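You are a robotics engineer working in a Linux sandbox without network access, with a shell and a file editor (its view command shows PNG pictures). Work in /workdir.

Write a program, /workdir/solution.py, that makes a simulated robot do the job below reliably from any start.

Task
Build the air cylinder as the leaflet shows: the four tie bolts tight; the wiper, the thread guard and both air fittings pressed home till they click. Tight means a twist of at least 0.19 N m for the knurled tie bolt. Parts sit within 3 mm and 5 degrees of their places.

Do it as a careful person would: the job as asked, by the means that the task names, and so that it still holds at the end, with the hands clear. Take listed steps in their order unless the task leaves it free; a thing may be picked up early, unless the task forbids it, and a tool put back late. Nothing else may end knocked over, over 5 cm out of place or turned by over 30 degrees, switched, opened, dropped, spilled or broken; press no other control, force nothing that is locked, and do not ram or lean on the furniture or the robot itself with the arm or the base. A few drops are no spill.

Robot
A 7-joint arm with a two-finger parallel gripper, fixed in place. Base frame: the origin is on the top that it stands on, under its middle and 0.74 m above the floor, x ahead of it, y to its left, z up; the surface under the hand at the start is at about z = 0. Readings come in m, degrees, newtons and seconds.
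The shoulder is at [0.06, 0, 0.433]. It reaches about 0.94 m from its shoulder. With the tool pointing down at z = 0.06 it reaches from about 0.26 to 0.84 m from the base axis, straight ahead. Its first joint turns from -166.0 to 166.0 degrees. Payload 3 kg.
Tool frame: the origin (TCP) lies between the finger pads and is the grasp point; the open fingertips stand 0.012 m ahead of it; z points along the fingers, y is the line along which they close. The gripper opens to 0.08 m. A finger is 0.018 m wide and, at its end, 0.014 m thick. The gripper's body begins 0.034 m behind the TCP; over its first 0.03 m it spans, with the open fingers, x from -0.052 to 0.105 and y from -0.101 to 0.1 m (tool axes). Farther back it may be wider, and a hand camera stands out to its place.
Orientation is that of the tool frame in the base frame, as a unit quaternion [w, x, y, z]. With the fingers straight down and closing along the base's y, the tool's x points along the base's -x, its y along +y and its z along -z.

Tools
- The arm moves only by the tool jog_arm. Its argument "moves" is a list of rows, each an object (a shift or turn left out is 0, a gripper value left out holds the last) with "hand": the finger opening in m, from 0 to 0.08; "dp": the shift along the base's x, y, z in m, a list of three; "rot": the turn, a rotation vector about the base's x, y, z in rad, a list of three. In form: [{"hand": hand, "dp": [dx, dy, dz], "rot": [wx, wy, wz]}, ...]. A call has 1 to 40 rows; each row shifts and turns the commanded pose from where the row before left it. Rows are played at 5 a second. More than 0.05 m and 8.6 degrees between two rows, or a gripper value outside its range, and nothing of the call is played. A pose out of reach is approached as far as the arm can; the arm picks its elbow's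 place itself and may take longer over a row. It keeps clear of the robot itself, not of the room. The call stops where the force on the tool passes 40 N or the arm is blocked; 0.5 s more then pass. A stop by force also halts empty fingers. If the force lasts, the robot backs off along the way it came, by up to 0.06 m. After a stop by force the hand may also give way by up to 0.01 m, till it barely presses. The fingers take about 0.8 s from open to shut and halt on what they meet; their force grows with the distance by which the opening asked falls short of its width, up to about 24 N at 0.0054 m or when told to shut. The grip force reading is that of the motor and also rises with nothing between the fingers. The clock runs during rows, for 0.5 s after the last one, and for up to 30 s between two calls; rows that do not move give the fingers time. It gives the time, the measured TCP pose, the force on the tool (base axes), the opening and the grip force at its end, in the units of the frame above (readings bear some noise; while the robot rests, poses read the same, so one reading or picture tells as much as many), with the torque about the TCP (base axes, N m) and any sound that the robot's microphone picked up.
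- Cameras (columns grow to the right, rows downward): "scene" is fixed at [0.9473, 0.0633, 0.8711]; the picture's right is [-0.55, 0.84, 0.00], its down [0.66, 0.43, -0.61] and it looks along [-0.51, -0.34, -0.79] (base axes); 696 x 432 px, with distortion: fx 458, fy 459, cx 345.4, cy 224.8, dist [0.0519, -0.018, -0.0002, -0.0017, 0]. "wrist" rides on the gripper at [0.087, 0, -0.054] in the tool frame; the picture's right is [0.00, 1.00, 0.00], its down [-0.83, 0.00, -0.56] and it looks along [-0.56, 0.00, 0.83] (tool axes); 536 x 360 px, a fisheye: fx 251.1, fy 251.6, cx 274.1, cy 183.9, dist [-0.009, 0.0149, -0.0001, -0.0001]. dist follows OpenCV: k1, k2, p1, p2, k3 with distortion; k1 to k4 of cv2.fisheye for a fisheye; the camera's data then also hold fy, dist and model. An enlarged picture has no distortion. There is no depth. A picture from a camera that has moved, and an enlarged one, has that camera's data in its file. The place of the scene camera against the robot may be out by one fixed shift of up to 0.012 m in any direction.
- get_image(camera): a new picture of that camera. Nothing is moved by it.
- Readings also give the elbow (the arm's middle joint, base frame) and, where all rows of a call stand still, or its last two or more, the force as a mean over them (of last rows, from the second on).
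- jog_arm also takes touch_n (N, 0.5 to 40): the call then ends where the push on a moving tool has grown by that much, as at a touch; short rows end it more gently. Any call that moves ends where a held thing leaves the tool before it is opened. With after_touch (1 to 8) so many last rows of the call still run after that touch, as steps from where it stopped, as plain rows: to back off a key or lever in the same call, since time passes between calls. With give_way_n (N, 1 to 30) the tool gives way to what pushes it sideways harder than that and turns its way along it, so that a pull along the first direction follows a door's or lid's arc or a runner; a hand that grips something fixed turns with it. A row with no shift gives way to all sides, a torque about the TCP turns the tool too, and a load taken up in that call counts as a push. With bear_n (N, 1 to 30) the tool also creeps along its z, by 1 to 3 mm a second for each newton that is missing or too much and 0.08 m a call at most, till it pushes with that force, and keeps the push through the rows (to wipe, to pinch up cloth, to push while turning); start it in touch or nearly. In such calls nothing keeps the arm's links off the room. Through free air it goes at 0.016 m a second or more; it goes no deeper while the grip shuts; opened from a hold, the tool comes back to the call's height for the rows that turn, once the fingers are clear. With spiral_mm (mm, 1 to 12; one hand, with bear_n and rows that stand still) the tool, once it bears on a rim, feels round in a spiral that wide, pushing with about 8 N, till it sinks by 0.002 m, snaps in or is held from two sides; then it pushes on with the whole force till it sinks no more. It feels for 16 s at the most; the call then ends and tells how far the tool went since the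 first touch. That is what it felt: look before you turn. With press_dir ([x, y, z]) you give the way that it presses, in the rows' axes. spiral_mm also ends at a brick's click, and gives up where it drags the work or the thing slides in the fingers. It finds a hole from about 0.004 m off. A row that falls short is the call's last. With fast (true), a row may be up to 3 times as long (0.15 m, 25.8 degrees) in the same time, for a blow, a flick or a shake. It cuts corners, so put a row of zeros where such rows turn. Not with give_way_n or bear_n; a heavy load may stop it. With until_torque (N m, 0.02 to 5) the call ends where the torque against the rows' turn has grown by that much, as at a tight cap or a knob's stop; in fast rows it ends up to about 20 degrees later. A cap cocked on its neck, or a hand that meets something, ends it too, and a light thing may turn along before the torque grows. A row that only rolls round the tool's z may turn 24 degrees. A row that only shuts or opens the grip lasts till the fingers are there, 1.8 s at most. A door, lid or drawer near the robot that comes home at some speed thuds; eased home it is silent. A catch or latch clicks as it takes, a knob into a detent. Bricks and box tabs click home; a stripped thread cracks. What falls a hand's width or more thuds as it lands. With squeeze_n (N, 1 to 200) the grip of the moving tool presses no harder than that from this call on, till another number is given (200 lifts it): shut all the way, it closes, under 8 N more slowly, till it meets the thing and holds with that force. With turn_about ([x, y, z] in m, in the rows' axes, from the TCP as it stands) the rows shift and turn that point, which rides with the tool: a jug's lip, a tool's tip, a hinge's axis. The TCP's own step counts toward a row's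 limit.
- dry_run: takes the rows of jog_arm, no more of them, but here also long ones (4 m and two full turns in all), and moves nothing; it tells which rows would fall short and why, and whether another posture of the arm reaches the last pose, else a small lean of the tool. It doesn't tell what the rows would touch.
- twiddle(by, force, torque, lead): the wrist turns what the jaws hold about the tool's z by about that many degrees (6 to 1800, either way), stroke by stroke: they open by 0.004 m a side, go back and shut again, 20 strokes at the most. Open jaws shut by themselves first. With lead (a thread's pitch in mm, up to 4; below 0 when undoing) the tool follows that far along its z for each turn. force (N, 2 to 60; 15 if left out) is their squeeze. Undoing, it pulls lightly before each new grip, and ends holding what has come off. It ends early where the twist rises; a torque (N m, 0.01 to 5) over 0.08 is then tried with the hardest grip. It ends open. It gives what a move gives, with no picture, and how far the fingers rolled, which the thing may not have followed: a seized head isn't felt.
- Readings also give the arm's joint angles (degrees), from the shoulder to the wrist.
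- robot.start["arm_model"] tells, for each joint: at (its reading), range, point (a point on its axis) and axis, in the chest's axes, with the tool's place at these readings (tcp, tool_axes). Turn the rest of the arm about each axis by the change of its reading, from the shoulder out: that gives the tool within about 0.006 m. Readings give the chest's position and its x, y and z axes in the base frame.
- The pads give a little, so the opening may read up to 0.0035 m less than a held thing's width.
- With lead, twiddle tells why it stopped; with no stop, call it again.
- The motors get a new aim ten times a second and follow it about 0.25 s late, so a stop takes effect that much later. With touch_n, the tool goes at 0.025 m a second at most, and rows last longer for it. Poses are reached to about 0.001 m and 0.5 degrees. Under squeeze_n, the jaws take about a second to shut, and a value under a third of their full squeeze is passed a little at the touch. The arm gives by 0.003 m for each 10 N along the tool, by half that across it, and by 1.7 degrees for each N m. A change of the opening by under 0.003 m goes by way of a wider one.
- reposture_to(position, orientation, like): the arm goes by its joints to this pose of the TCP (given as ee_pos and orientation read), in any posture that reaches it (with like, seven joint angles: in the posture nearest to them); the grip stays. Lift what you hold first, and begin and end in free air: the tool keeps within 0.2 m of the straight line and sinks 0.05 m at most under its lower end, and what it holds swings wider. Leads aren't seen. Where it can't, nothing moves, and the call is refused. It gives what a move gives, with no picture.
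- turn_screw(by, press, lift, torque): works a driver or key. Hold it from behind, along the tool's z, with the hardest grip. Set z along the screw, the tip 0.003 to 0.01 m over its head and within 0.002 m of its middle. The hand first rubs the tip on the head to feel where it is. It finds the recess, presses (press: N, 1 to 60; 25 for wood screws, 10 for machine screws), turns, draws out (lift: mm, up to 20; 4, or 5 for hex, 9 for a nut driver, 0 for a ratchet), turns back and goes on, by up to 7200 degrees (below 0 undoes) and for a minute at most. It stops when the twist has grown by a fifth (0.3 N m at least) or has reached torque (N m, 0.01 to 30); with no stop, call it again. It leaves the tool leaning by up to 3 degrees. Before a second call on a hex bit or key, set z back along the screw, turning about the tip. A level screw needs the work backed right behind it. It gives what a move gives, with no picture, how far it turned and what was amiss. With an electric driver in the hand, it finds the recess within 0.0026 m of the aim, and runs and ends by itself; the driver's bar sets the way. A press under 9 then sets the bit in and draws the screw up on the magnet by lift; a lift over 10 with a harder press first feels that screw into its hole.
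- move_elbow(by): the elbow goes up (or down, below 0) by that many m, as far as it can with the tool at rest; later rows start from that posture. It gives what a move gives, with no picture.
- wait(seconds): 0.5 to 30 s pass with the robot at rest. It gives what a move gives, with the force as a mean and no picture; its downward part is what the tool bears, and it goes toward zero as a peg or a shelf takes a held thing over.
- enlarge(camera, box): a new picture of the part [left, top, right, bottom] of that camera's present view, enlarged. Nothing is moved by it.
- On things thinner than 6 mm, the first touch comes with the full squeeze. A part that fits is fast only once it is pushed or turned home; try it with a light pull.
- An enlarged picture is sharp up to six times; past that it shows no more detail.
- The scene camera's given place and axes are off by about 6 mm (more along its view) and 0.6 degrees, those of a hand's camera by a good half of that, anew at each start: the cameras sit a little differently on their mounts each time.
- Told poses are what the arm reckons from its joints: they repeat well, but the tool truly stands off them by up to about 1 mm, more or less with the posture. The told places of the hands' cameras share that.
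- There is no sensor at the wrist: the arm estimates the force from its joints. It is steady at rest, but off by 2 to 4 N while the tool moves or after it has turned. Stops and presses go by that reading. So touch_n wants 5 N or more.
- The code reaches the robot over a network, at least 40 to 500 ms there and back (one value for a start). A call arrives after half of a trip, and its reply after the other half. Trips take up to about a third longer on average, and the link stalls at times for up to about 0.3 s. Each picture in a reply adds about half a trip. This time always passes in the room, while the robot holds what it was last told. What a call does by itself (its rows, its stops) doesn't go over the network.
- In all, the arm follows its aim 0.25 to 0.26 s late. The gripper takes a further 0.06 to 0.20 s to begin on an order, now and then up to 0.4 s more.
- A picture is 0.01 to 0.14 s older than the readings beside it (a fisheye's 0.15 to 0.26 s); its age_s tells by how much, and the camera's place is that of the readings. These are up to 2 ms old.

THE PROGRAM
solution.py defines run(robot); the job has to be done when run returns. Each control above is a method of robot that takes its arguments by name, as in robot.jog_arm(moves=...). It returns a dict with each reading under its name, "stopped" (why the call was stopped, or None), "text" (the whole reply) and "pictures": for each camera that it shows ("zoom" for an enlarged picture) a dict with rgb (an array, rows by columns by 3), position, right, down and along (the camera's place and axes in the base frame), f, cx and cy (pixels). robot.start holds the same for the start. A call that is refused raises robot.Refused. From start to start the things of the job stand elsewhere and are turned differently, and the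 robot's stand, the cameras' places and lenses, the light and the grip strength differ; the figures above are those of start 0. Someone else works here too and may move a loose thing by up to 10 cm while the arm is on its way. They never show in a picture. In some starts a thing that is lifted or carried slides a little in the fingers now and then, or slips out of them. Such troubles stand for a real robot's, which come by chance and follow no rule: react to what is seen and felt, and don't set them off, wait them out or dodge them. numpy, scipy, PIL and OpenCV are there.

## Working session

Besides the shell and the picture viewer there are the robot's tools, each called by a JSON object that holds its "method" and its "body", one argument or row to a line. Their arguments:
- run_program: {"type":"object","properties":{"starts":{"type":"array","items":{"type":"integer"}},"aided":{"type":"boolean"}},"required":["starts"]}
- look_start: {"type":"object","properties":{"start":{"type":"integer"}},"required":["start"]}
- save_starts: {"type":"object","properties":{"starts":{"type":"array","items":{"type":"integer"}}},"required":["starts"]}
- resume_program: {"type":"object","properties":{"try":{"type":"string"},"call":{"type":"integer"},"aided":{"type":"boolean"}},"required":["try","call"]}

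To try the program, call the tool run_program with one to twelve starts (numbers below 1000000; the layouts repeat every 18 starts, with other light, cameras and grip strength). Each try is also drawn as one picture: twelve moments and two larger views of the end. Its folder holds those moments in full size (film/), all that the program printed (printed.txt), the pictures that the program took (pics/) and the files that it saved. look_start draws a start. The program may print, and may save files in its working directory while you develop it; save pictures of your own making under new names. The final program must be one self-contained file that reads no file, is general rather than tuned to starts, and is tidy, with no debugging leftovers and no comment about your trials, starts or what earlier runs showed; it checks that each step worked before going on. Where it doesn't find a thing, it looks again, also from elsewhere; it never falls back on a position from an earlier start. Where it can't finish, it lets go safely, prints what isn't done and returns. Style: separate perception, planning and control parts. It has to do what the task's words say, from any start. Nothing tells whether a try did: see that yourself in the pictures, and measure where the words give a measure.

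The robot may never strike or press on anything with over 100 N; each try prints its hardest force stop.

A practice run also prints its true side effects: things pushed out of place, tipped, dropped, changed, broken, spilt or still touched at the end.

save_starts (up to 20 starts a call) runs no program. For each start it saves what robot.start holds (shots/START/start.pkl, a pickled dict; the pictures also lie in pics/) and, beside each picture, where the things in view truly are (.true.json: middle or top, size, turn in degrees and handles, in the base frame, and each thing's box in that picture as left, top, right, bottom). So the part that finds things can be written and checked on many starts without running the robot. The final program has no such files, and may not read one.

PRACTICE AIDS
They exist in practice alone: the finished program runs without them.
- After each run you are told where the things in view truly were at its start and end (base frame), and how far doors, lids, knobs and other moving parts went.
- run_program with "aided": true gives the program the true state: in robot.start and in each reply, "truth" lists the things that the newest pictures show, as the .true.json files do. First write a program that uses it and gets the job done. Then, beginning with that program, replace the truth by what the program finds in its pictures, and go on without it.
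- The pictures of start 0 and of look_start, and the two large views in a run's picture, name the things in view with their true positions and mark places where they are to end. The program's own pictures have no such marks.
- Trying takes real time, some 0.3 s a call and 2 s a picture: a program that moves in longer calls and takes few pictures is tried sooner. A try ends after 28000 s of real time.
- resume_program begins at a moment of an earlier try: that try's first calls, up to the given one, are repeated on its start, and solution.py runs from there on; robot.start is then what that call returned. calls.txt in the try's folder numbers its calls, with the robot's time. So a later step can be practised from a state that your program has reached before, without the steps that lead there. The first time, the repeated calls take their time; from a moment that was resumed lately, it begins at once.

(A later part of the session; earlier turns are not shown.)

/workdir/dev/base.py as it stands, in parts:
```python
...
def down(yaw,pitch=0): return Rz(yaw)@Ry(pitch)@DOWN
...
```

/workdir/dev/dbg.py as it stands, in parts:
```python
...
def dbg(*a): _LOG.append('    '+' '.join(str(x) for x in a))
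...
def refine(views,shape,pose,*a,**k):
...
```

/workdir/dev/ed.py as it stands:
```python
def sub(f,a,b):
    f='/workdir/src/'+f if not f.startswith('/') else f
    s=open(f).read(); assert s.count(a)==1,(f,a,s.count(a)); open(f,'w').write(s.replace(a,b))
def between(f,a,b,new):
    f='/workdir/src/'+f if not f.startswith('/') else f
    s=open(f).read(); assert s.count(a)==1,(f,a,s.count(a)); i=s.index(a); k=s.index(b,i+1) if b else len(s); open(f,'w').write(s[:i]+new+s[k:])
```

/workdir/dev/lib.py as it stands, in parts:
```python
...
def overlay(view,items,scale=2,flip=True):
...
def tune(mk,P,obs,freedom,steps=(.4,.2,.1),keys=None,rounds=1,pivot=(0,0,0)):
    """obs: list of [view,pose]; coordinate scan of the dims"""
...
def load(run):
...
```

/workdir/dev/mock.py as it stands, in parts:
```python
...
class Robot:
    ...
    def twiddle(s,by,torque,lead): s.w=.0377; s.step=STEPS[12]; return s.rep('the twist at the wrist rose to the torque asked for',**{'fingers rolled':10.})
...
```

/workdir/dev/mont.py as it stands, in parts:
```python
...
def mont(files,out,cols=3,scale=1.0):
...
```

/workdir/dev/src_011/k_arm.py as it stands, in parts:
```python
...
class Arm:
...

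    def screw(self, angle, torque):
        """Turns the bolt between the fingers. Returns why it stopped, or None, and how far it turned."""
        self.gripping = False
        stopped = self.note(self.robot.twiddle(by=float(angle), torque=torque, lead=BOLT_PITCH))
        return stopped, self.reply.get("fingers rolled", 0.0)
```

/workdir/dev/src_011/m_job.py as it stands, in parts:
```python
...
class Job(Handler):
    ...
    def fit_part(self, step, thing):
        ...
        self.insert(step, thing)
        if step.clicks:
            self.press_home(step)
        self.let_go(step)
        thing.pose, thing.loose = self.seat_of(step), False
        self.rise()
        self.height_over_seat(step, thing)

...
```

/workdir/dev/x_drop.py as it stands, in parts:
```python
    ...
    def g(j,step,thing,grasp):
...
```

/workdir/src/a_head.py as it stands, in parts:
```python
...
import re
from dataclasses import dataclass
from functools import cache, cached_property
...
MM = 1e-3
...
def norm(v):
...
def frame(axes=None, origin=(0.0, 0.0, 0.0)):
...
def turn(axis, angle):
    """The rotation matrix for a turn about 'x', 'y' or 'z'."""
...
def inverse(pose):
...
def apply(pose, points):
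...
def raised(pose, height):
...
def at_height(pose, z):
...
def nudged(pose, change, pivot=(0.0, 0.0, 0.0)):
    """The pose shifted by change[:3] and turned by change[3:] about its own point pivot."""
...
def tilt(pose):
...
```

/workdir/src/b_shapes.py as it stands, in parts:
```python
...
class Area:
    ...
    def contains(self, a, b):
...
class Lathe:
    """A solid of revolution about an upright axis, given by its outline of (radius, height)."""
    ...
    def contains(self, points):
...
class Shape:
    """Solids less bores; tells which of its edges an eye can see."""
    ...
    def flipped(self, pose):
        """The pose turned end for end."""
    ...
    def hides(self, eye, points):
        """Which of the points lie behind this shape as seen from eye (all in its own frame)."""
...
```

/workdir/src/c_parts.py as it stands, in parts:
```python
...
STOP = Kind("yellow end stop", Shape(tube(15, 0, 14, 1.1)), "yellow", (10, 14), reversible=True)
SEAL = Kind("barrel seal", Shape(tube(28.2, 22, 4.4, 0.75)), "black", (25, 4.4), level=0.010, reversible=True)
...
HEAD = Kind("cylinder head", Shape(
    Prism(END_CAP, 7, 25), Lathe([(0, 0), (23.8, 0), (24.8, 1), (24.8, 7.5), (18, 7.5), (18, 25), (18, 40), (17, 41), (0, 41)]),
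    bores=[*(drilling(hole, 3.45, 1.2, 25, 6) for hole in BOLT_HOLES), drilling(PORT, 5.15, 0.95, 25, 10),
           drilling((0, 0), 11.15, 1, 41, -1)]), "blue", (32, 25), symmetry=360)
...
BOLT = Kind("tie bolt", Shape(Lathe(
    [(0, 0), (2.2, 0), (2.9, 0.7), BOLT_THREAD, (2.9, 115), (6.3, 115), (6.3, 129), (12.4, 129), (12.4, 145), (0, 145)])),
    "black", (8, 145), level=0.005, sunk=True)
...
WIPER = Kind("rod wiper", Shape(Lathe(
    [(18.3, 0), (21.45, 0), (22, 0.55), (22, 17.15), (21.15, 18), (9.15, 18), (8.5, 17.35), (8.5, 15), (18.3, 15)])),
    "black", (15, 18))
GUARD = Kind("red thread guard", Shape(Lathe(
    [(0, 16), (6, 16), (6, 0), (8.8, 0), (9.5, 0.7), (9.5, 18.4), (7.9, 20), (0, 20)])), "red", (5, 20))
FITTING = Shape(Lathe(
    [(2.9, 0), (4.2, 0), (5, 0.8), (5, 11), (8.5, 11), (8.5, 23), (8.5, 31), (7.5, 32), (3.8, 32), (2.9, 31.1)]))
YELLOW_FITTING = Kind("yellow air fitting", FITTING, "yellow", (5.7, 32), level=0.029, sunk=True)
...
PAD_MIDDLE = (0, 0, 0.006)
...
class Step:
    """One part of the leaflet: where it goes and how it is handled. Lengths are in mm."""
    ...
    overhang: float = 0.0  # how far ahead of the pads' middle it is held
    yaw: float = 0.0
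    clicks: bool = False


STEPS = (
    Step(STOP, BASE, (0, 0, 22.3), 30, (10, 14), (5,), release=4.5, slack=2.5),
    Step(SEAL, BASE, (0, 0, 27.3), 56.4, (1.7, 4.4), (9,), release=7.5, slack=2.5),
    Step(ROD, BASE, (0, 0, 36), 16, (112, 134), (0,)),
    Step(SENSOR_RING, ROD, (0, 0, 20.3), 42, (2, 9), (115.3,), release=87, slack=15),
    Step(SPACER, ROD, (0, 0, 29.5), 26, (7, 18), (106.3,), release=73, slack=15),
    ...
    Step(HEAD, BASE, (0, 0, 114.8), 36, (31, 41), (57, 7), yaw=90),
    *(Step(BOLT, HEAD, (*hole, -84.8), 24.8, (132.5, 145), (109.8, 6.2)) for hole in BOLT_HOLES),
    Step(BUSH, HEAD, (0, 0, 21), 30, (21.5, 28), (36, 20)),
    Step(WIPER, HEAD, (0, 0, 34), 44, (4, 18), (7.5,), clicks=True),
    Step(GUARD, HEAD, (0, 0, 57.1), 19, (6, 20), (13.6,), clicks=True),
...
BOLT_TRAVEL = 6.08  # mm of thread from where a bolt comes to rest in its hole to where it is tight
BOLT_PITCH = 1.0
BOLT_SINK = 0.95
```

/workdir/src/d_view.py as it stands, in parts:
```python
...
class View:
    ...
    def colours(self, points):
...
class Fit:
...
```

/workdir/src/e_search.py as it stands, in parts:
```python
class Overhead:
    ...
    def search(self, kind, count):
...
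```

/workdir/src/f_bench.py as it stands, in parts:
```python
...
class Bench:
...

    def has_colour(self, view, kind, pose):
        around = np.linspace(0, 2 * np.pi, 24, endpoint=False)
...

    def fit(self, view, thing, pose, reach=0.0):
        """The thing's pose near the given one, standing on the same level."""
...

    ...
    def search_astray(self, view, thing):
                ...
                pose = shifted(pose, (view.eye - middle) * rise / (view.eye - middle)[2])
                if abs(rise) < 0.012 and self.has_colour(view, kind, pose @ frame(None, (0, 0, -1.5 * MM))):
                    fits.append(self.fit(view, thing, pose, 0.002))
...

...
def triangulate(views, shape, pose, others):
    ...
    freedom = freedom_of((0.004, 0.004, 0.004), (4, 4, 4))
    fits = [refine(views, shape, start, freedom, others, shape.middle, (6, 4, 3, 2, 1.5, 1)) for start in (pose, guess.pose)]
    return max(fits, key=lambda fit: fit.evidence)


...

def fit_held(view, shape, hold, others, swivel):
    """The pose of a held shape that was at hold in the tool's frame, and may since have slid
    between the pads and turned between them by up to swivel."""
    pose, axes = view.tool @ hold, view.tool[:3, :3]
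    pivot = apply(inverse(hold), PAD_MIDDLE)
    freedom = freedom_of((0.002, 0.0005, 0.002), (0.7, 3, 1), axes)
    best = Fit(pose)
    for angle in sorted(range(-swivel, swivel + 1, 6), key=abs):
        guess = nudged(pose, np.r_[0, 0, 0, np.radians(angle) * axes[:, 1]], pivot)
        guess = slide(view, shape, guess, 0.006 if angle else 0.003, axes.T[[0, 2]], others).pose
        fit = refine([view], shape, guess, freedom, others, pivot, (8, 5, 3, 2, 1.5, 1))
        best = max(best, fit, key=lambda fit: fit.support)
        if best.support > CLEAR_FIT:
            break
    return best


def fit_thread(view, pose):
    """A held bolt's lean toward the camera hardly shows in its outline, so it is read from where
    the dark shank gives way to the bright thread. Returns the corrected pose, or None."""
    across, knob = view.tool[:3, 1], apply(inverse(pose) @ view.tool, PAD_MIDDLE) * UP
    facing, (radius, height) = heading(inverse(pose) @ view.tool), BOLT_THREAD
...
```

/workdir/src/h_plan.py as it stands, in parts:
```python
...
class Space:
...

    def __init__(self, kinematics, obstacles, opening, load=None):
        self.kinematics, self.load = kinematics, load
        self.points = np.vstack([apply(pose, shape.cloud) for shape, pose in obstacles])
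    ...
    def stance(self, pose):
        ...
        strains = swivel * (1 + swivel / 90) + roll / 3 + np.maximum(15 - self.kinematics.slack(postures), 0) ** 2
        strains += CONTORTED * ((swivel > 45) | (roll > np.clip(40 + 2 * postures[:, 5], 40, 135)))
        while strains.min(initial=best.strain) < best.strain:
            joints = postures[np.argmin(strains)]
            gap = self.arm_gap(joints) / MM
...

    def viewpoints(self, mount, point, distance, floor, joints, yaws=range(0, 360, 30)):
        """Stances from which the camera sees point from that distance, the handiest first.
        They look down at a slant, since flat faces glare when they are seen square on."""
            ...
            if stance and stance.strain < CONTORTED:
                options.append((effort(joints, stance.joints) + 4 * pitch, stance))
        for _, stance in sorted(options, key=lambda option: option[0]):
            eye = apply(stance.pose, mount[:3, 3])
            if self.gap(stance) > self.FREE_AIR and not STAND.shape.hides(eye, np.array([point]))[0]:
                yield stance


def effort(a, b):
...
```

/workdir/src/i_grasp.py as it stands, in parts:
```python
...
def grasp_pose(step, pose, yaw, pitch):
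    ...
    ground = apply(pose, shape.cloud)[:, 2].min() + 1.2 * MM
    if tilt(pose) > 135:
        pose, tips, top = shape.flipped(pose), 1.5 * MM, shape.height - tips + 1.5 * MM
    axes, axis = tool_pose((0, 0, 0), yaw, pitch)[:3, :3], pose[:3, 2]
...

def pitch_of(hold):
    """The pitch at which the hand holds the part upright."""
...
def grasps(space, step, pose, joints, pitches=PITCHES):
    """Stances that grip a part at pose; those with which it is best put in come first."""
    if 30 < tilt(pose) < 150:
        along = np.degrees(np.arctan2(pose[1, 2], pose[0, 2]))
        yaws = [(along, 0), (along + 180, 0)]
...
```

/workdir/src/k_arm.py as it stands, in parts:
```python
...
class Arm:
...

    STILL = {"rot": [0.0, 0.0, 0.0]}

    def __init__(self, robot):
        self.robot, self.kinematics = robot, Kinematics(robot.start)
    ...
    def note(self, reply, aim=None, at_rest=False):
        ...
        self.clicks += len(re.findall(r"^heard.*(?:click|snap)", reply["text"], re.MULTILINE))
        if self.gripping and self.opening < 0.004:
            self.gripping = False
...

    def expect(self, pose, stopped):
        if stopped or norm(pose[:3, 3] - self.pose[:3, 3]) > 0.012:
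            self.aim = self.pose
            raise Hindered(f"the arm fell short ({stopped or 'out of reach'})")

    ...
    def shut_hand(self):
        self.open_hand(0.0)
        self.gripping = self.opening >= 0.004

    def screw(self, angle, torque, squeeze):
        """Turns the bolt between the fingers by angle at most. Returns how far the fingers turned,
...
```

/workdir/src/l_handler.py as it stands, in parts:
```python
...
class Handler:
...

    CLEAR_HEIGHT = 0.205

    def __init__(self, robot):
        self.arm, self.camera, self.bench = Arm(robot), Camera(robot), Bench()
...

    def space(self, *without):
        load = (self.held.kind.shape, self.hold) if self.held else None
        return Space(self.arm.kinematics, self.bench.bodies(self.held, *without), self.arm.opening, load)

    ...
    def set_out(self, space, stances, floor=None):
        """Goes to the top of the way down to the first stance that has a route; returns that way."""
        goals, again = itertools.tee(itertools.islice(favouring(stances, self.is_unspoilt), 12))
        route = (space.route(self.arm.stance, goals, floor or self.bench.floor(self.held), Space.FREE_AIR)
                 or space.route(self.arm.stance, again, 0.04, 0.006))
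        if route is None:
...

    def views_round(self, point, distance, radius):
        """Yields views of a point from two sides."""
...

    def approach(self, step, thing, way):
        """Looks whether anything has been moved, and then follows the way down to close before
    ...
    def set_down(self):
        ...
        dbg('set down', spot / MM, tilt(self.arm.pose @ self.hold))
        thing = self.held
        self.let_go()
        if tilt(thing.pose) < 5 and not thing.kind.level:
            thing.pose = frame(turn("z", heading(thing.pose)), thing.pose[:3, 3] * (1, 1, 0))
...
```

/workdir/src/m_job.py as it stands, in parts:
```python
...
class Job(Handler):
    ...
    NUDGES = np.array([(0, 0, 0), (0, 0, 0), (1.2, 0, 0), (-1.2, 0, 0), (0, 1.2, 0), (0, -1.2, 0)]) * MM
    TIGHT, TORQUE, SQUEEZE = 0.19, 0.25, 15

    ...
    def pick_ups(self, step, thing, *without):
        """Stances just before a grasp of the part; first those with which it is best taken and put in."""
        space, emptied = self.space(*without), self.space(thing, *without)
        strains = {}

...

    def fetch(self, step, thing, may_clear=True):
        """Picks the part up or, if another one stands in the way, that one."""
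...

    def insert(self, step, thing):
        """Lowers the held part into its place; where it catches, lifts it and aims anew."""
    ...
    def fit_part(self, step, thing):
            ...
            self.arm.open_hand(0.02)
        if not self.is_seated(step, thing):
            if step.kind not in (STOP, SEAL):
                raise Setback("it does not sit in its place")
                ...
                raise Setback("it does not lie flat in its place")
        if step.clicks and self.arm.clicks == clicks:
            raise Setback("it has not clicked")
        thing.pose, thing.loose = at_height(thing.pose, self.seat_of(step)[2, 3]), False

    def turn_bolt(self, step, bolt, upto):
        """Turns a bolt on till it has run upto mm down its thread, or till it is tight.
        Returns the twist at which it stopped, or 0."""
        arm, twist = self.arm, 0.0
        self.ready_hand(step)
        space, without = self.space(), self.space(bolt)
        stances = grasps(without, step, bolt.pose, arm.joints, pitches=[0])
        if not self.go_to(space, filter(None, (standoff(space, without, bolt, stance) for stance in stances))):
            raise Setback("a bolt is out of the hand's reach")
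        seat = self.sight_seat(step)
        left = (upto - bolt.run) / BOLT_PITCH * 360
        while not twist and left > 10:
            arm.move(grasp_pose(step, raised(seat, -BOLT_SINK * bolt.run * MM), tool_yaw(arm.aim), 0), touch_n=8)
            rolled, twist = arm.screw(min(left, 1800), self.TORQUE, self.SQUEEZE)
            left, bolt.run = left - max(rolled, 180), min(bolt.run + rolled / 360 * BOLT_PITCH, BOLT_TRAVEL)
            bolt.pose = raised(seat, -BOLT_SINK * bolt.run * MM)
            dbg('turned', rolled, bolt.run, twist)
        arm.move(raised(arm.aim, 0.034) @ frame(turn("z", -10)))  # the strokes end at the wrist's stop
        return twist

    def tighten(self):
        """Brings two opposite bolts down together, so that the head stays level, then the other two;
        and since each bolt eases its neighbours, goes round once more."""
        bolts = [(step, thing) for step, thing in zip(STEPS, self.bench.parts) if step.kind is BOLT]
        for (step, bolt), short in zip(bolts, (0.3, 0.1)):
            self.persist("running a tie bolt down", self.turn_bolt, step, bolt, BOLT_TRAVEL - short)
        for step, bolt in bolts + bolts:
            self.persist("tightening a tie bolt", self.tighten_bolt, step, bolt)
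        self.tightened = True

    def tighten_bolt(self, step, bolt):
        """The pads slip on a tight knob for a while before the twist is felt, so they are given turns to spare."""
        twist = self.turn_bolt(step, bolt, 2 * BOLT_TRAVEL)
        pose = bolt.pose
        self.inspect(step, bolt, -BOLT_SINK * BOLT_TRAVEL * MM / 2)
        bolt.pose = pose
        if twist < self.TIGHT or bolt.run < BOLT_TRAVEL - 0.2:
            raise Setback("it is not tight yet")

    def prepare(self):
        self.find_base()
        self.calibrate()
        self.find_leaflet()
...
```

```bash
cd /workdir; cat > dev/t6.py <<'E'
import sys; sys.path.insert(0,'/workdir/dev')
from lib import *
def obs(spec,name,flip=False):
    out=[]
    for run,ns in spec.items():
        D,view=load(f'019_start{run}')
        for n in ns:
            sup,pose=max(((s,p) for m,k,p,s,sh in D['fits'] if m==n and k and name in k),key=lambda t:t[0])
            out.append([view(n),GUARD.shape.flipped(pose) if flip else pose])
    return out
fr=freedom_of((.001,.001,.001),(2,2,2))
if sys.argv[1]=='f':
    O=obs({110:[536,557,566,580,589],121:[461,469,482,491],108:[464,472,485,493,501],112:[541,552],118:[484,507]},'FITTING')
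    mk=lambda P:Shape(Lathe([(0,0),(5-P['a'],0),(5,P['a']),(5,11),(8.5-P['b'],11),(8.5,11+P['b']),(8.5,P['m']-P['b']),(8.5-P['b'],P['m']),(8.5,P['m']+P['b']),(8.5,P['h']-P['c']),(8.5-P['c'],P['h']),(P['r']+P['d'],P['h']),(P['r'],P['h']-P['d']),(P['r'],P['f']),(0,P['f'])]))
    P=dict(a=.8,b=.8,m=23,h=32,c=1,r=2.9,d=.9,f=23)
else:
    O=obs({109:[599,602,609,618],111:[600,603,610,619]},'GUARD',True)+obs({108:[443,451],110:[515,523],121:[440,448],120:[616]},'GUARD')
    mk=lambda P:Shape(Lathe([(0,16),(P['r'],16),(P['r'],P['d']),(P['r']+P['d'],0),(P['R'],0),(P['R'],P['h']-P['c']),(P['R']-P['c'],P['h']),(0,P['h'])]))
    P=dict(r=6.15,d=1,R=9.5,h=20,c=1.6)
for o in O: o[1]=refine([o[0]],mk(P),o[1],fr,pivot=mk(P).middle,windows=(8,5,3,2,1.5,1)).pose
P=tune(mk,P,O,fr,steps=(.3,.15,.07),pivot=mk(P).middle)
if sys.argv[1]=='f': mont([overlay(v,[(mk(P),p)],.75) for v,p in [O[i] for i in (1,2,4,6,15)]],'/workdir/pics/a.png',5,1)
E
(python3 dev/t6.py g &  python3 dev/t6.py f; wait)
```

```text
0.3 0.737 {'r': 6.15, 'd': 1.0, 'R': 9.5, 'h': 20.0, 'c': 1.6}
0.15 0.737 {'r': 6.15, 'd': 1.0, 'R': 9.5, 'h': 20.0, 'c': 1.6}
0.3 0.644 {'a': 0.8, 'b': 0.8, 'm': 23.0, 'h': 32.0, 'c': 1.0, 'r': 2.9, 'd': 0.9, 'f': 23.3}
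0.07 0.743 {'r': 6.22, 'd': 0.93, 'R': 9.5, 'h': 20.0, 'c': 1.6}
0.15 0.718 {'a': 0.8, 'b': 0.8, 'm': 23.0, 'h': 32.0, 'c': 0.85, 'r': 2.9, 'd': 0.9, 'f': 23.75}
0.07 0.731 {'a': 0.87, 'b': 0.8, 'm': 23.0, 'h': 32.0, 'c': 0.85, 'r': 2.9, 'd': 0.83, 'f': 23.82}
```

View /workdir/pics/a.png

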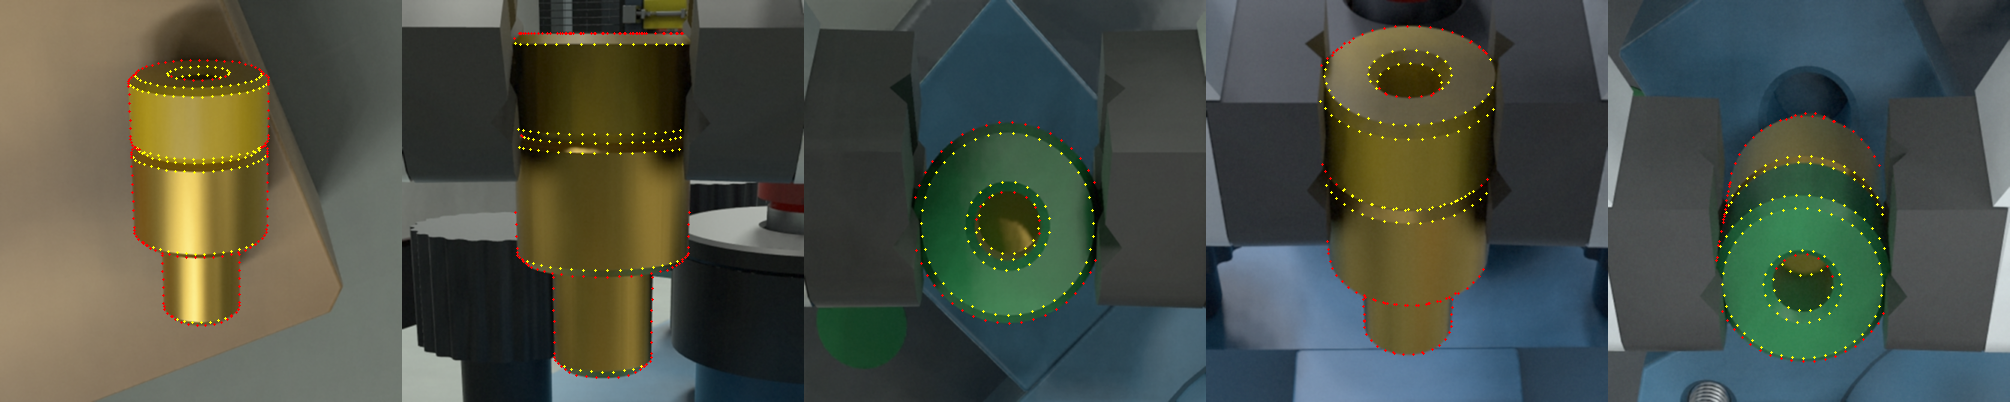

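```bash
cd /workdir; head -30 src/a_head.py; python3 - <<'E'
import sys; sys.path.insert(0,'dev')
from ed import *
sub('c_parts.py','[(0, 16), (6, 16), (6, 0), (8.8, 0), (9.5, 0.7), (9.5, 18.4), (7.9, 20), (0, 20)]','[(0, 16), (6.2, 16), (6.2, 0.95), (7.15, 0), (9.5, 0), (9.5, 18.4), (7.9, 20), (0, 20)]')
sub('c_parts.py','''    [(2.9, 0), (4.2, 0), (5, 0.8), (5, 11), (8.5, 11), (8.5, 23), (8.5, 31), (7.5, 32), (3.8, 32), (2.9, 31.1)]))''',
'''    [(0, 0), (4.15, 0), (5, 0.85), (5, 11), (7.7, 11), (8.5, 11.8), (8.5, 22.2), (7.7, 23), (8.5, 23.8), (8.5, 31.15),
     (7.65, 32), (3.75, 32), (2.9, 31.15), (2.9, 23.85), (0, 23.85)]))''')
sub('c_parts.py','[(18.3, 0), (21.45, 0), (22, 0.55), (22, 17.15), (21.15, 18), (9.15, 18), (8.5, 17.35), (8.5, 15), (18.3, 15)])),\n    "black"',
 '[(19, 0), (21.45, 0), (22, 0.55), (22, 17.15), (21.15, 18), (9.15, 18), (8.5, 17.35), (8.5, 15), (18.3, 15), (18.3, 0.7)])),\n    "black"')
sub('c_parts.py','Step(WIPER, HEAD, (0, 0, 34), 44, (4, 18), (7.5,), clicks=True)','Step(WIPER, HEAD, (0, 0, 35), 44, (4, 18), (6.5,), clicks=True)')
sub('c_parts.py','''    yaw: float = 0.0
''','''    skew: float = 0.0  # how far from square to its axis it is gripped, when it lies on its side
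    yaw: float = 0.0
''')
sub('a_head.py','from dataclasses import dataclass','from dataclasses import dataclass, replace')
# colour
between('f_bench.py','    def has_colour','    def fit(self','''    def is_like(self, kind, colours):
        """Which of the colours, as the camera saw them, go with that kind."""
        hue, saturation, value = cv2.cvtColor(np.float32([colours / self.table_colour]), cv2.COLOR_RGB2HSV)[0].T
        if kind.colour in HUES:
            low, high = HUES[kind.colour]
            return (saturation > 0.22) & ((hue - low) % 360 <= high - low)
        low, high = SHADES[kind.colour]
        return (saturation * np.minimum(value, 1) < 0.2) & (low <= value) & (value <= high)

    def has_colour(self, view, kind, pose):
        around = np.linspace(0, 2 * np.pi, 24, endpoint=False)
        radius, height = kind.face
        points = np.c_[radius * np.cos(around), radius * np.sin(around), height + 0 * around] * MM
        return self.is_like(kind, np.median(view.colours(apply(pose, points)), axis=0, keepdims=True))[0]

''')
sub('f_bench.py','self.has_colour(view, kind, pose @ frame(None, (0, 0, -1.5 * MM))):','self.is_like(kind, view.colours(apply(pose, kind.shape.cloud))).mean() > 0.12:')
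sub('f_bench.py','''    fits = [refine(views, shape, start, freedom, others, shape.middle, (6, 4, 3, 2, 1.5, 1)) for start in (pose, guess.pose)]
    return max(fits, key=lambda fit: fit.evidence)
''','''
    def best_of(*starts):
        fits = (refine(views, shape, start, freedom, others, shape.middle, (6, 4, 3, 2, 1.5, 1)) for start in starts)
        return max(fits, key=lambda fit: fit.evidence)

    pose = best_of(pose, guess.pose).pose
    return best_of(pose, shape.flipped(pose))
''')
between('f_bench.py','def fit_held','def fit_thread','''def fit_held(view, shape, hold, others, swivel):
    """The pose of a held shape that was at hold in the tool's frame, and may since have slid
    between the pads. It is taken to have turned between them, by up to swivel, only if that fits clearly better."""
    pose, axes = view.tool @ hold, view.tool[:3, :3]
    pivot = apply(inverse(hold), PAD_MIDDLE)

    def fit_at(angle, reach, play):
        guess = nudged(pose, np.r_[0, 0, 0, np.radians(angle) * axes[:, 1]], pivot)
        guess = slide(view, shape, guess, reach, axes.T[[0, 2]], others).pose
        freedom = freedom_of((0.002, 0.0005, 0.002), np.array([0.7, 3, 1]) * play, axes)
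        return refine([view], shape, guess, freedom, others, pivot, (8, 5, 3, 2, 1.5, 1))

    slid = best = max(fit_at(0, 0.003, 0), fit_at(0, 0.009, 0), key=lambda fit: fit.support)
    for angle in sorted(range(-swivel, swivel + 1, 6), key=abs):
        best = max(best, fit_at(angle, 0.006 if angle else 0.003, 1), key=lambda fit: fit.support)
        if best.support > CLEAR_FIT:
            break
    return best if best.support > slid.support + 0.04 else slid


''')
# planning
sub('h_plan.py','''    def __init__(self, kinematics, obstacles, opening, load=None):
        self.kinematics, self.load = kinematics, load''','''    def __init__(self, kinematics, obstacles, opening, load=None, fold=180):
        """load is a shape and its pose in the tool's frame; postures with the elbow bent beyond fold come last."""
        self.kinematics, self.obstacles, self.load, self.fold = kinematics, obstacles, load, fold''')
sub('h_plan.py','''40, 135)))
''','''40, 135)))
        strains = np.maximum(strains, (2 * CONTORTED + strains / 20) * (postures[:, 3] > self.fold))
''')
sub('h_plan.py','''    def viewpoints(self, mount, point, distance, floor, joints, yaws=range(0, 360, 30)):
        """Stances from which the camera sees point from that distance, the handiest first.''','''    def viewpoints(self, mount, point, distance, floor, joints, yaws=range(0, 360, 30), blockers=()):
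        """Stances from which the camera sees point from that distance; first the handiest with no blocker in the way.''')
sub('h_plan.py','''                options.append((effort(joints, stance.joints) + 4 * pitch, stance))
        for _, stance in sorted(options, key=lambda option: option[0]):
            eye = apply(stance.pose, mount[:3, 3])
            if''','''                eye = apply(stance.pose, mount[:3, 3])
                hidden = any(shape.hides(apply(inverse(at), eye), apply(inverse(at), [point]))[0] for shape, at in blockers)
                options.append(((hidden, effort(joints, stance.joints) + 4 * pitch), eye, stance))
        for _, eye, stance in sorted(options, key=lambda option: option[0]):
            if''')
sub('i_grasp.py','''    if tilt(pose) > 135:
        pose, tips''','''    pose = nudged(pose, (0, 0, 0, 0, 0, np.radians(step.skew)), shape.middle)
    if tilt(pose) > 135:
        pose, tips''')
sub('i_grasp.py','''    if 30 < tilt(pose) < 150:
        along = np.degrees(np.arctan2(pose[1, 2], pose[0, 2]))''','''    if is_lying(pose):
        along = np.degrees(np.arctan2(pose[1, 2], pose[0, 2])) + step.skew''')
sub('i_grasp.py','''def pitch_of(hold):''','''def is_lying(pose):
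    return 30 < tilt(pose) < 150


def makeshifts(step):
    """Other ways to grip a part that lies on its side, good enough to move it to where there is more room."""
    shape, step = step.kind.shape, replace(step, pitches=(90, -90), overhang=0.0)
    height = shape.height / MM
    if height > 60:
        radii = np.arange(0, 40, 0.1)
        width = 2 * radii[shape.contains(np.c_[radii, 0 * radii, height / 2 + 0 * radii])].max()
        return [replace(step, width=width, grip=(tips, tips + 18)) for tips in (90, 62, 34) if tips < step.grip[0] - 20]
    return [*(replace(step, skew=skew, width=height, grip=(height / 2 - 10, height / 2 + 10)) for skew in (90, 70, 110)),
            *(replace(step, skew=skew) for skew in (22, -22))]


def pitch_of(hold):''')
# control
sub('k_arm.py','if self.gripping and self.opening < 0.004:','if self.gripping and self.opening < self.SHUT:')
sub('k_arm.py','self.gripping = self.opening >= 0.004','self.gripping = self.opening >= self.SHUT')
sub('k_arm.py','''    STILL = {"rot": [0.0, 0.0, 0.0]}
''','''    STILL = {"rot": [0.0, 0.0, 0.0]}
    SHUT = 0.0025
''')
sub('k_arm.py','''    def expect(self, pose, stopped):
''','''    def expect(self, pose, stopped):
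        if stopped and "left the tool" in stopped:
            raise Slipped("it has left the fingers")
''')
between('k_arm.py','    def screw(self','\n\n\n','''    def screw(self, angle, torque):
        """Turns the bolt between the fingers by angle at most, with the hardest grip, so that the pads do not
        slip before the twist is felt. Returns how far they turned, and the twist (N m) at which they
        stopped: 0 if the bolt still runs freely, None if something else stopped them."""
        opening = self.opening
        stopped = self.note(self.robot.twiddle(by=float(angle), force=60, torque=torque, lead=BOLT_PITCH))
        rolled = self.reply.get("fingers rolled", 0.0)
        if self.opening < opening - 4 * MM:
            self.open_hand(opening)
        if not stopped:
            return rolled, 0.0
        if slip := re.search(r"at about ([\\d.]+) N m", stopped):
            return rolled, float(slip[1])
        return rolled, torque if "twist" in stopped else None''')
sub('l_handler.py','''    def space(self, *without):''','''    def space(self, *without, **options):''')
sub('l_handler.py','self.arm.opening, load)','self.arm.opening, load, **options)')
sub('l_handler.py','''        goals, again = itertools.tee(itertools.islice(favouring(stances, self.is_unspoilt), 12))
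        route = (space.route(self.arm.stance, goals, floor or self.bench.floor(self.held), Space.FREE_AIR)
                 or space.route(self.arm.stance, again, 0.04, 0.006))''','''        if not space.way_up(self.arm.stance, *self.SCANT):
            self.withdraw()
        goals, again = itertools.tee(itertools.islice(favouring(stances, self.is_unspoilt), 12))
        route = (space.route(self.arm.stance, goals, floor or self.bench.floor(self.held), Space.FREE_AIR)
                 or space.route(self.arm.stance, again, *self.SCANT))''')
sub('l_handler.py','''    CLEAR_HEIGHT = 0.205
''','''    CLEAR_HEIGHT = 0.205
    SCANT = 0.04, 0.006  # the least height and air of a route
''')
between('l_handler.py','    def views_round','    def approach','''    def views_round(self, point, distance, radius, blockers=()):
        """Yields views of a point from two sides."""
        yaws = np.arange(0, 360, 30)
        for _ in range(2):
            if any(self.visit(point, distance + more, yaws=yaws, blockers=blockers) for more in (0, 0.07, 0.14, 0.21)):
                yaws = tool_yaw(self.arm.aim) + np.arange(90, 271, 30)
                yield self.look(point, radius)

    def seek(self, thing):
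        """Looks for a thing round where it last was, and then all over the bench."""
        nearby = self.views_round(thing.middle * (1, 1, 0.5), 0.36, 0.17) if thing.pose is not None else ()
        best = Fit(None)
        for view in itertools.chain(nearby, self.overviews()):
            self.bench.notice(view)
            if thing.support:
                return
            for fit in self.bench.search_astray(view, thing)[:1] if thing.astray else ():
                dbg('candidate', fit.support, fit.evidence, tilt(fit.pose))
                best = max(best, self.pinpoint(thing, view, fit), key=lambda fit: fit.support)
            if best.support > SURE_FIT:
                break
        if best.support < FAIR_FIT:
            thing.astray = True
            raise Setback("it was not found")
        thing.pose, thing.support = best.pose, best.support

    def pinpoint(self, thing, wide, guess):
        """Makes out from close by whether a thing that is astray lies where a wide view suggests, and how."""
        shape, others = thing.kind.shape, self.bench.bodies(thing)
        views = [*self.views_round(apply(guess.pose, shape.middle), 0.24, shape.reach + 0.03, others), wide, wide][:2]
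        fits = [triangulate(pair, shape, fit.pose, others) for pair in (views, views[::-1])
                for fit in (guess, *self.bench.search_astray(pair[0], thing)[:2])]
        dbg('pinpoint', guess.pose[:3, 3] / MM, [(round(tilt(fit.pose)), round(float(fit.support), 2), round(fit.evidence)) for fit in fits])
        return max(fits, key=lambda fit: fit.evidence)

''')
sub('l_handler.py','''        thing = self.held
        self.let_go()
        if tilt(thing.pose) < 5 and not thing.kind.level:''','''        thing, known = self.held, not self.held.astray
        self.let_go()
        if known and tilt(thing.pose) < 5 and not thing.kind.level:''')
between('m_job.py','    def fetch(self','    def insert','''    def pick_up(self, step, thing):
        """Picks the part up. Tells whether there was a way to."""
        self.ready_hand(step)
        way = self.set_out(self.space(), self.pick_ups(step, thing))
        if way:
            self.grip(step, thing, self.approach(step, thing, way))
        return bool(way)

    def fetch(self, step, thing):
        """Picks the part up, if need be with a makeshift grip; or else another one that stands in the way."""
        if not thing.support:
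            self.seek(thing)
        if any(self.pick_up(way, thing) for way in [step, *makeshifts(step) * is_lying(thing.pose)]):
            return
        others = [(way, other) for way, other in zip(STEPS, self.bench.parts) if other.loose and other.support and other is not thing]
        for way, other in sorted(others, key=lambda pair: norm(pair[1].middle - thing.middle) + pair[1].kind.sunk):
            if any(self.pick_ups(step, thing, other)) and self.pick_up(way, other):
                return
        thing.support = 0.0
        raise Setback("it is out of the hand's reach")

''')
sub('m_job.py','''        space, emptied = self.space(*without), self.space(thing, *without)
''','''        space, emptied = (Space(self.arm.kinematics, self.bench.bodies(*without, *more), opening_for(step)) for more in ((), (thing,)))
''')
sub('m_job.py','''        if not self.is_seated(step, thing):
            if step.kind not in (STOP, SEAL):''','''        if step.clicks:
            if self.arm.clicks == clicks:
                raise Setback("it has not clicked")
            thing.pose, thing.support = self.seat_of(step), CLEAR_FIT
        elif not self.is_seated(step, thing):
            if step.kind not in (STOP, SEAL):''')
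sub('m_job.py','''        if step.clicks and self.arm.clicks == clicks:
            raise Setback("it has not clicked")
''','')
between('m_job.py','    def turn_bolt(self','    def tighten(self','''    def turn_bolt(self, step, bolt, upto):
        """Turns a bolt on till it has run upto mm down its thread, or till it is tight.
        Returns the twist at which it stopped, or 0."""
        arm, twist = self.arm, 0.0
        self.ready_hand(step)
        space, without = self.space(), self.space(bolt, fold=self.STEADY_FOLD)
        stances = grasps(without, step, bolt.pose, arm.joints, pitches=[0])
        if not self.go_to(space, filter(None, (standoff(space, without, bolt, stance) for stance in stances))):
            raise Setback("a bolt is out of the hand's reach")
        seat = self.sight_seat(step)
        left = (upto - bolt.run) / BOLT_PITCH * 360
        while twist == 0 and left > 10:
            arm.move(grasp_pose(step, raised(seat, -BOLT_SINK * bolt.run * MM), tool_yaw(arm.aim), 0), touch_n=8)
            rolled, twist = arm.screw(min(left, 1800), self.TORQUE)
            left, bolt.run = left - max(rolled, 180), min(bolt.run + rolled / 360 * BOLT_PITCH, BOLT_TRAVEL)
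            bolt.pose = raised(seat, -BOLT_SINK * bolt.run * MM)
            dbg('turned', rolled, bolt.run, twist)
        off_the_stop = frame(turn("z", -10 * (arm.joints[6] > 0)))
        arm.move(at_height(arm.aim, self.CLEAR_HEIGHT + 0.013) @ off_the_stop)
        if twist is None:
            raise Hindered("the hand was stopped while turning it")
        return twist

''')
between('m_job.py','    def tighten_bolt(self','    def prepare','''    def tighten_bolt(self, step, bolt):
        """A bolt is tight when it takes the twist and has come all the way down."""
        twist = self.turn_bolt(step, bolt, 2 * BOLT_TRAVEL)
        proud = self.inspect(step, bolt, -BOLT_TRAVEL * MM / 2)
        if proud is not None and -proud / MM < BOLT_TRAVEL / 2:
            bolt.run = max(-proud / MM, 0.0)
        if twist < self.TIGHT or bolt.run < BOLT_TRAVEL - 0.5:
            raise Hindered("it is not tight yet")

''')
sub('m_job.py','TIGHT, TORQUE, SQUEEZE = 0.19, 0.25, 15','TIGHT, TORQUE = 0.19, 0.25\n    STEADY_FOLD = 168  # with the elbow bent farther, the hand sways as it turns')
E
dev/mk.sh
```

```text
"""Builds the air cylinder of the leaflet with a 7-joint arm, a parallel gripper and a wrist camera.

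The file has five parts: geometry helpers, the models of the parts, perception, planning and
control, and at the end the job itself. Poses are 4 x 4 matrices in the robot's base frame.
Lengths are in metres and angles in degrees, but the drawings of the parts are in millimetres.
"""
import contextlib
import itertools
import re
from dataclasses import dataclass
from functools import cache, cached_property

import cv2
import numpy as np
from scipy import ndimage, optimize, spatial
from scipy.spatial.transform import Rotation

# ======================================================================================
# Geometry
# ======================================================================================

MM = 1e-3
UP = np.array([0.0, 0.0, 1.0])


def unit(v):
    v = np.asarray(v, float)
    return v / np.maximum(np.linalg.norm(v, axis=-1, keepdims=True), 1e-12)


built
```

```bash
cd /workdir; python3 - <<'E'
import sys; sys.path.insert(0,'dev')
from ed import *
sub('c_parts.py','(*hole, -84.8), 24.8, (132.5, 145), (109.8, 6.2))','(*hole, -84.3), 24.8, (132.5, 145), (109.3, 5.7))')
sub('m_job.py','''        Returns the twist at which it stopped, or 0."""
        arm, twist = self.arm, 0.0''','''        Returns how far it was turned, and the twist at which it stopped or else 0."""
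        arm, turned, twist = self.arm, 0.0, 0.0''')
sub('m_job.py','''        left = (upto - bolt.run) / BOLT_PITCH * 360
        while twist == 0 and left > 10:''','''        angle = (upto - bolt.run) / BOLT_PITCH * 360
        while twist == 0 and turned < angle - 10:''')
sub('m_job.py','arm.screw(min(left, 1800), self.TORQUE)','arm.screw(min(angle - turned, 1800), self.TORQUE)')
sub('m_job.py','left, bolt.run = left - max(rolled, 180), min','turned, bolt.run = turned + max(rolled, 30), min')
sub('m_job.py','''turning it")
        return twist''','''turning it")
        return turned, twist''')
between('m_job.py','    def tighten(self','    def prepare','''    def tighten(self):
        """Brings two opposite bolts down together, so that the head stays level, then the other two;
        and since each bolt eases its neighbours, goes round till none of them gives any more."""
        bolts = [(step, thing) for step, thing in zip(STEPS, self.bench.parts) if step.kind is BOLT]
        for (step, bolt), short in zip(bolts, (0.3, 0.1)):
            self.persist("running a tie bolt down", self.turn_bolt, step, bolt, BOLT_TRAVEL - short)
        for _ in range(4):
            if max(self.persist("tightening a tie bolt", self.tighten_bolt, step, bolt) for step, bolt in bolts) < 60:
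                break
        self.tightened = True

    def tighten_bolt(self, step, bolt):
        """A bolt is tight when it takes the twist and has come all the way down. Returns how far it was turned."""
        turned, twist = self.turn_bolt(step, bolt, 2 * BOLT_TRAVEL)
        proud = self.inspect(step, bolt, -BOLT_TRAVEL * MM / 2)
        if proud is not None:
            bolt.run = np.clip(-proud / MM / BOLT_SINK, 0, BOLT_TRAVEL)
        if twist < self.TIGHT or bolt.run < BOLT_TRAVEL - 2:
            raise Hindered("it is not tight yet")
        return turned

''')
E
cat > dev/t7.py <<'E'
import sys; sys.path.insert(0,'/workdir/dev')
from lib import *
log=[]; _r=refine
def refine(*a,**k): f=_r(*a,**k); log.append(f); return f
for run,n,true in ((108,493,-57),(110,589,-57),(118,507,-57),(121,491,-56),(109,870,-57),(111,869,-57),(120,737,-57),(122,625,-57),(108,472,0),(122,583,0),(108,451,10),(110,523,0),(112,474,0)):
    D,view=load(f'019_start{run}'); v=view(n); name,p=[(k,p) for m,k,p,s,sh in D['fits'] if m==n][0]
    st=STEPS[16 if true<-20 else 15 if 'FIT' in name else 14]
    hold=inverse(grasp_pose(st,np.eye(4),0,true)); log.clear(); f=fit_held(v,st.kind.shape,hold,[],18)
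    print(run,n,name[:5],true,[(round(float(g.support),2),round(pitch_of(inverse(v.tool)@g.pose),1),((inverse(v.tool)@g.pose-hold)[:3,3]/MM).round(1).tolist()) for g in log[:1]+log[2:3]])
E
python3 dev/t7.py
```

```text
108 493 GREEN -57 []
110 589 GREEN -57 []
118 507 GREEN -57 []
121 491 GREEN -56 []
109 870 GREEN -57 []
111 869 GREEN -57 []
120 737 GREEN -57 []
122 625 GREEN -57 []
108 472 GREEN 0 []
122 583 GREEN 0 []
108 451 GUARD 10 []
110 523 GUARD 0 []
112 474 GUARD 0 []
```

```bash
cd /workdir && ls && wc -l src/*.py && ls dev && cat dev/t7.py
```

```text
dev
pics
runs
shots
solution.py
src
start0
  107 src/a_head.py
  177 src/b_shapes.py
  113 src/c_parts.py
  157 src/d_view.py
  134 src/e_search.py
  215 src/f_bench.py
  105 src/g_kin.py
  173 src/h_plan.py
  122 src/i_grasp.py
  130 src/k_arm.py
  238 src/l_handler.py
  284 src/m_job.py
 1955 total
aik.py
base.py
by.py
by2.py
c1.py
c2.py
c3.py
c4.py
c5.py
c6.py
c7.py
c8.py
cal.pkl
dbg.py
ed.py
g1.py
g2.py
g3.py
g4.py
k1.py
lay.py
lay2.py
layouts.pkl
lg.sh
lib.py
mk.sh
mkplan.py
mock.py
mock2.py
mockall.sh
mont.py
orth.py
p1.py
p2.py
p3.py
p4.py
pole.py
pr.py
q1.py
q2.py
q3.py
q4.py
q5.py
q6.py
q7.py
res.py
s1.py
show.py
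snaps.pkl
src_011
sum.sh
sum2.py
t1.py
t2.py
t3.py
t4.py
t5.py
t6.py
t7.py
tr.py
util.py
x_bolt.py
x_drop.py
x_null.py
x_one.py
x_plan.py
x_probe.py
import sys; sys.path.insert(0,'/workdir/dev')
from lib import *
log=[]; _r=refine
def refine(*a,**k): f=_r(*a,**k); log.append(f); return f
for run,n,true in ((108,493,-57),(110,589,-57),(118,507,-57),(121,491,-56),(109,870,-57),(111,869,-57),(120,737,-57),(122,625,-57),(108,472,0),(122,583,0),(108,451,10),(110,523,0),(112,474,0)):
    D,view=load(f'019_start{run}'); v=view(n); name,p=[(k,p) for m,k,p,s,sh in D['fits'] if m==n][0]
    st=STEPS[16 if true<-20 else 15 if 'FIT' in name else 14]
    hold=inverse(grasp_pose(st,np.eye(4),0,true)); log.clear(); f=fit_held(v,st.kind.shape,hold,[],18)
    print(run,n,name[:5],true,[(round(float(g.support),2),round(pitch_of(inverse(v.tool)@g.pose),1),((inverse(v.tool)@g.pose-hold)[:3,3]/MM).round(1).tolist()) for g in log[:1]+log[2:3]])
```

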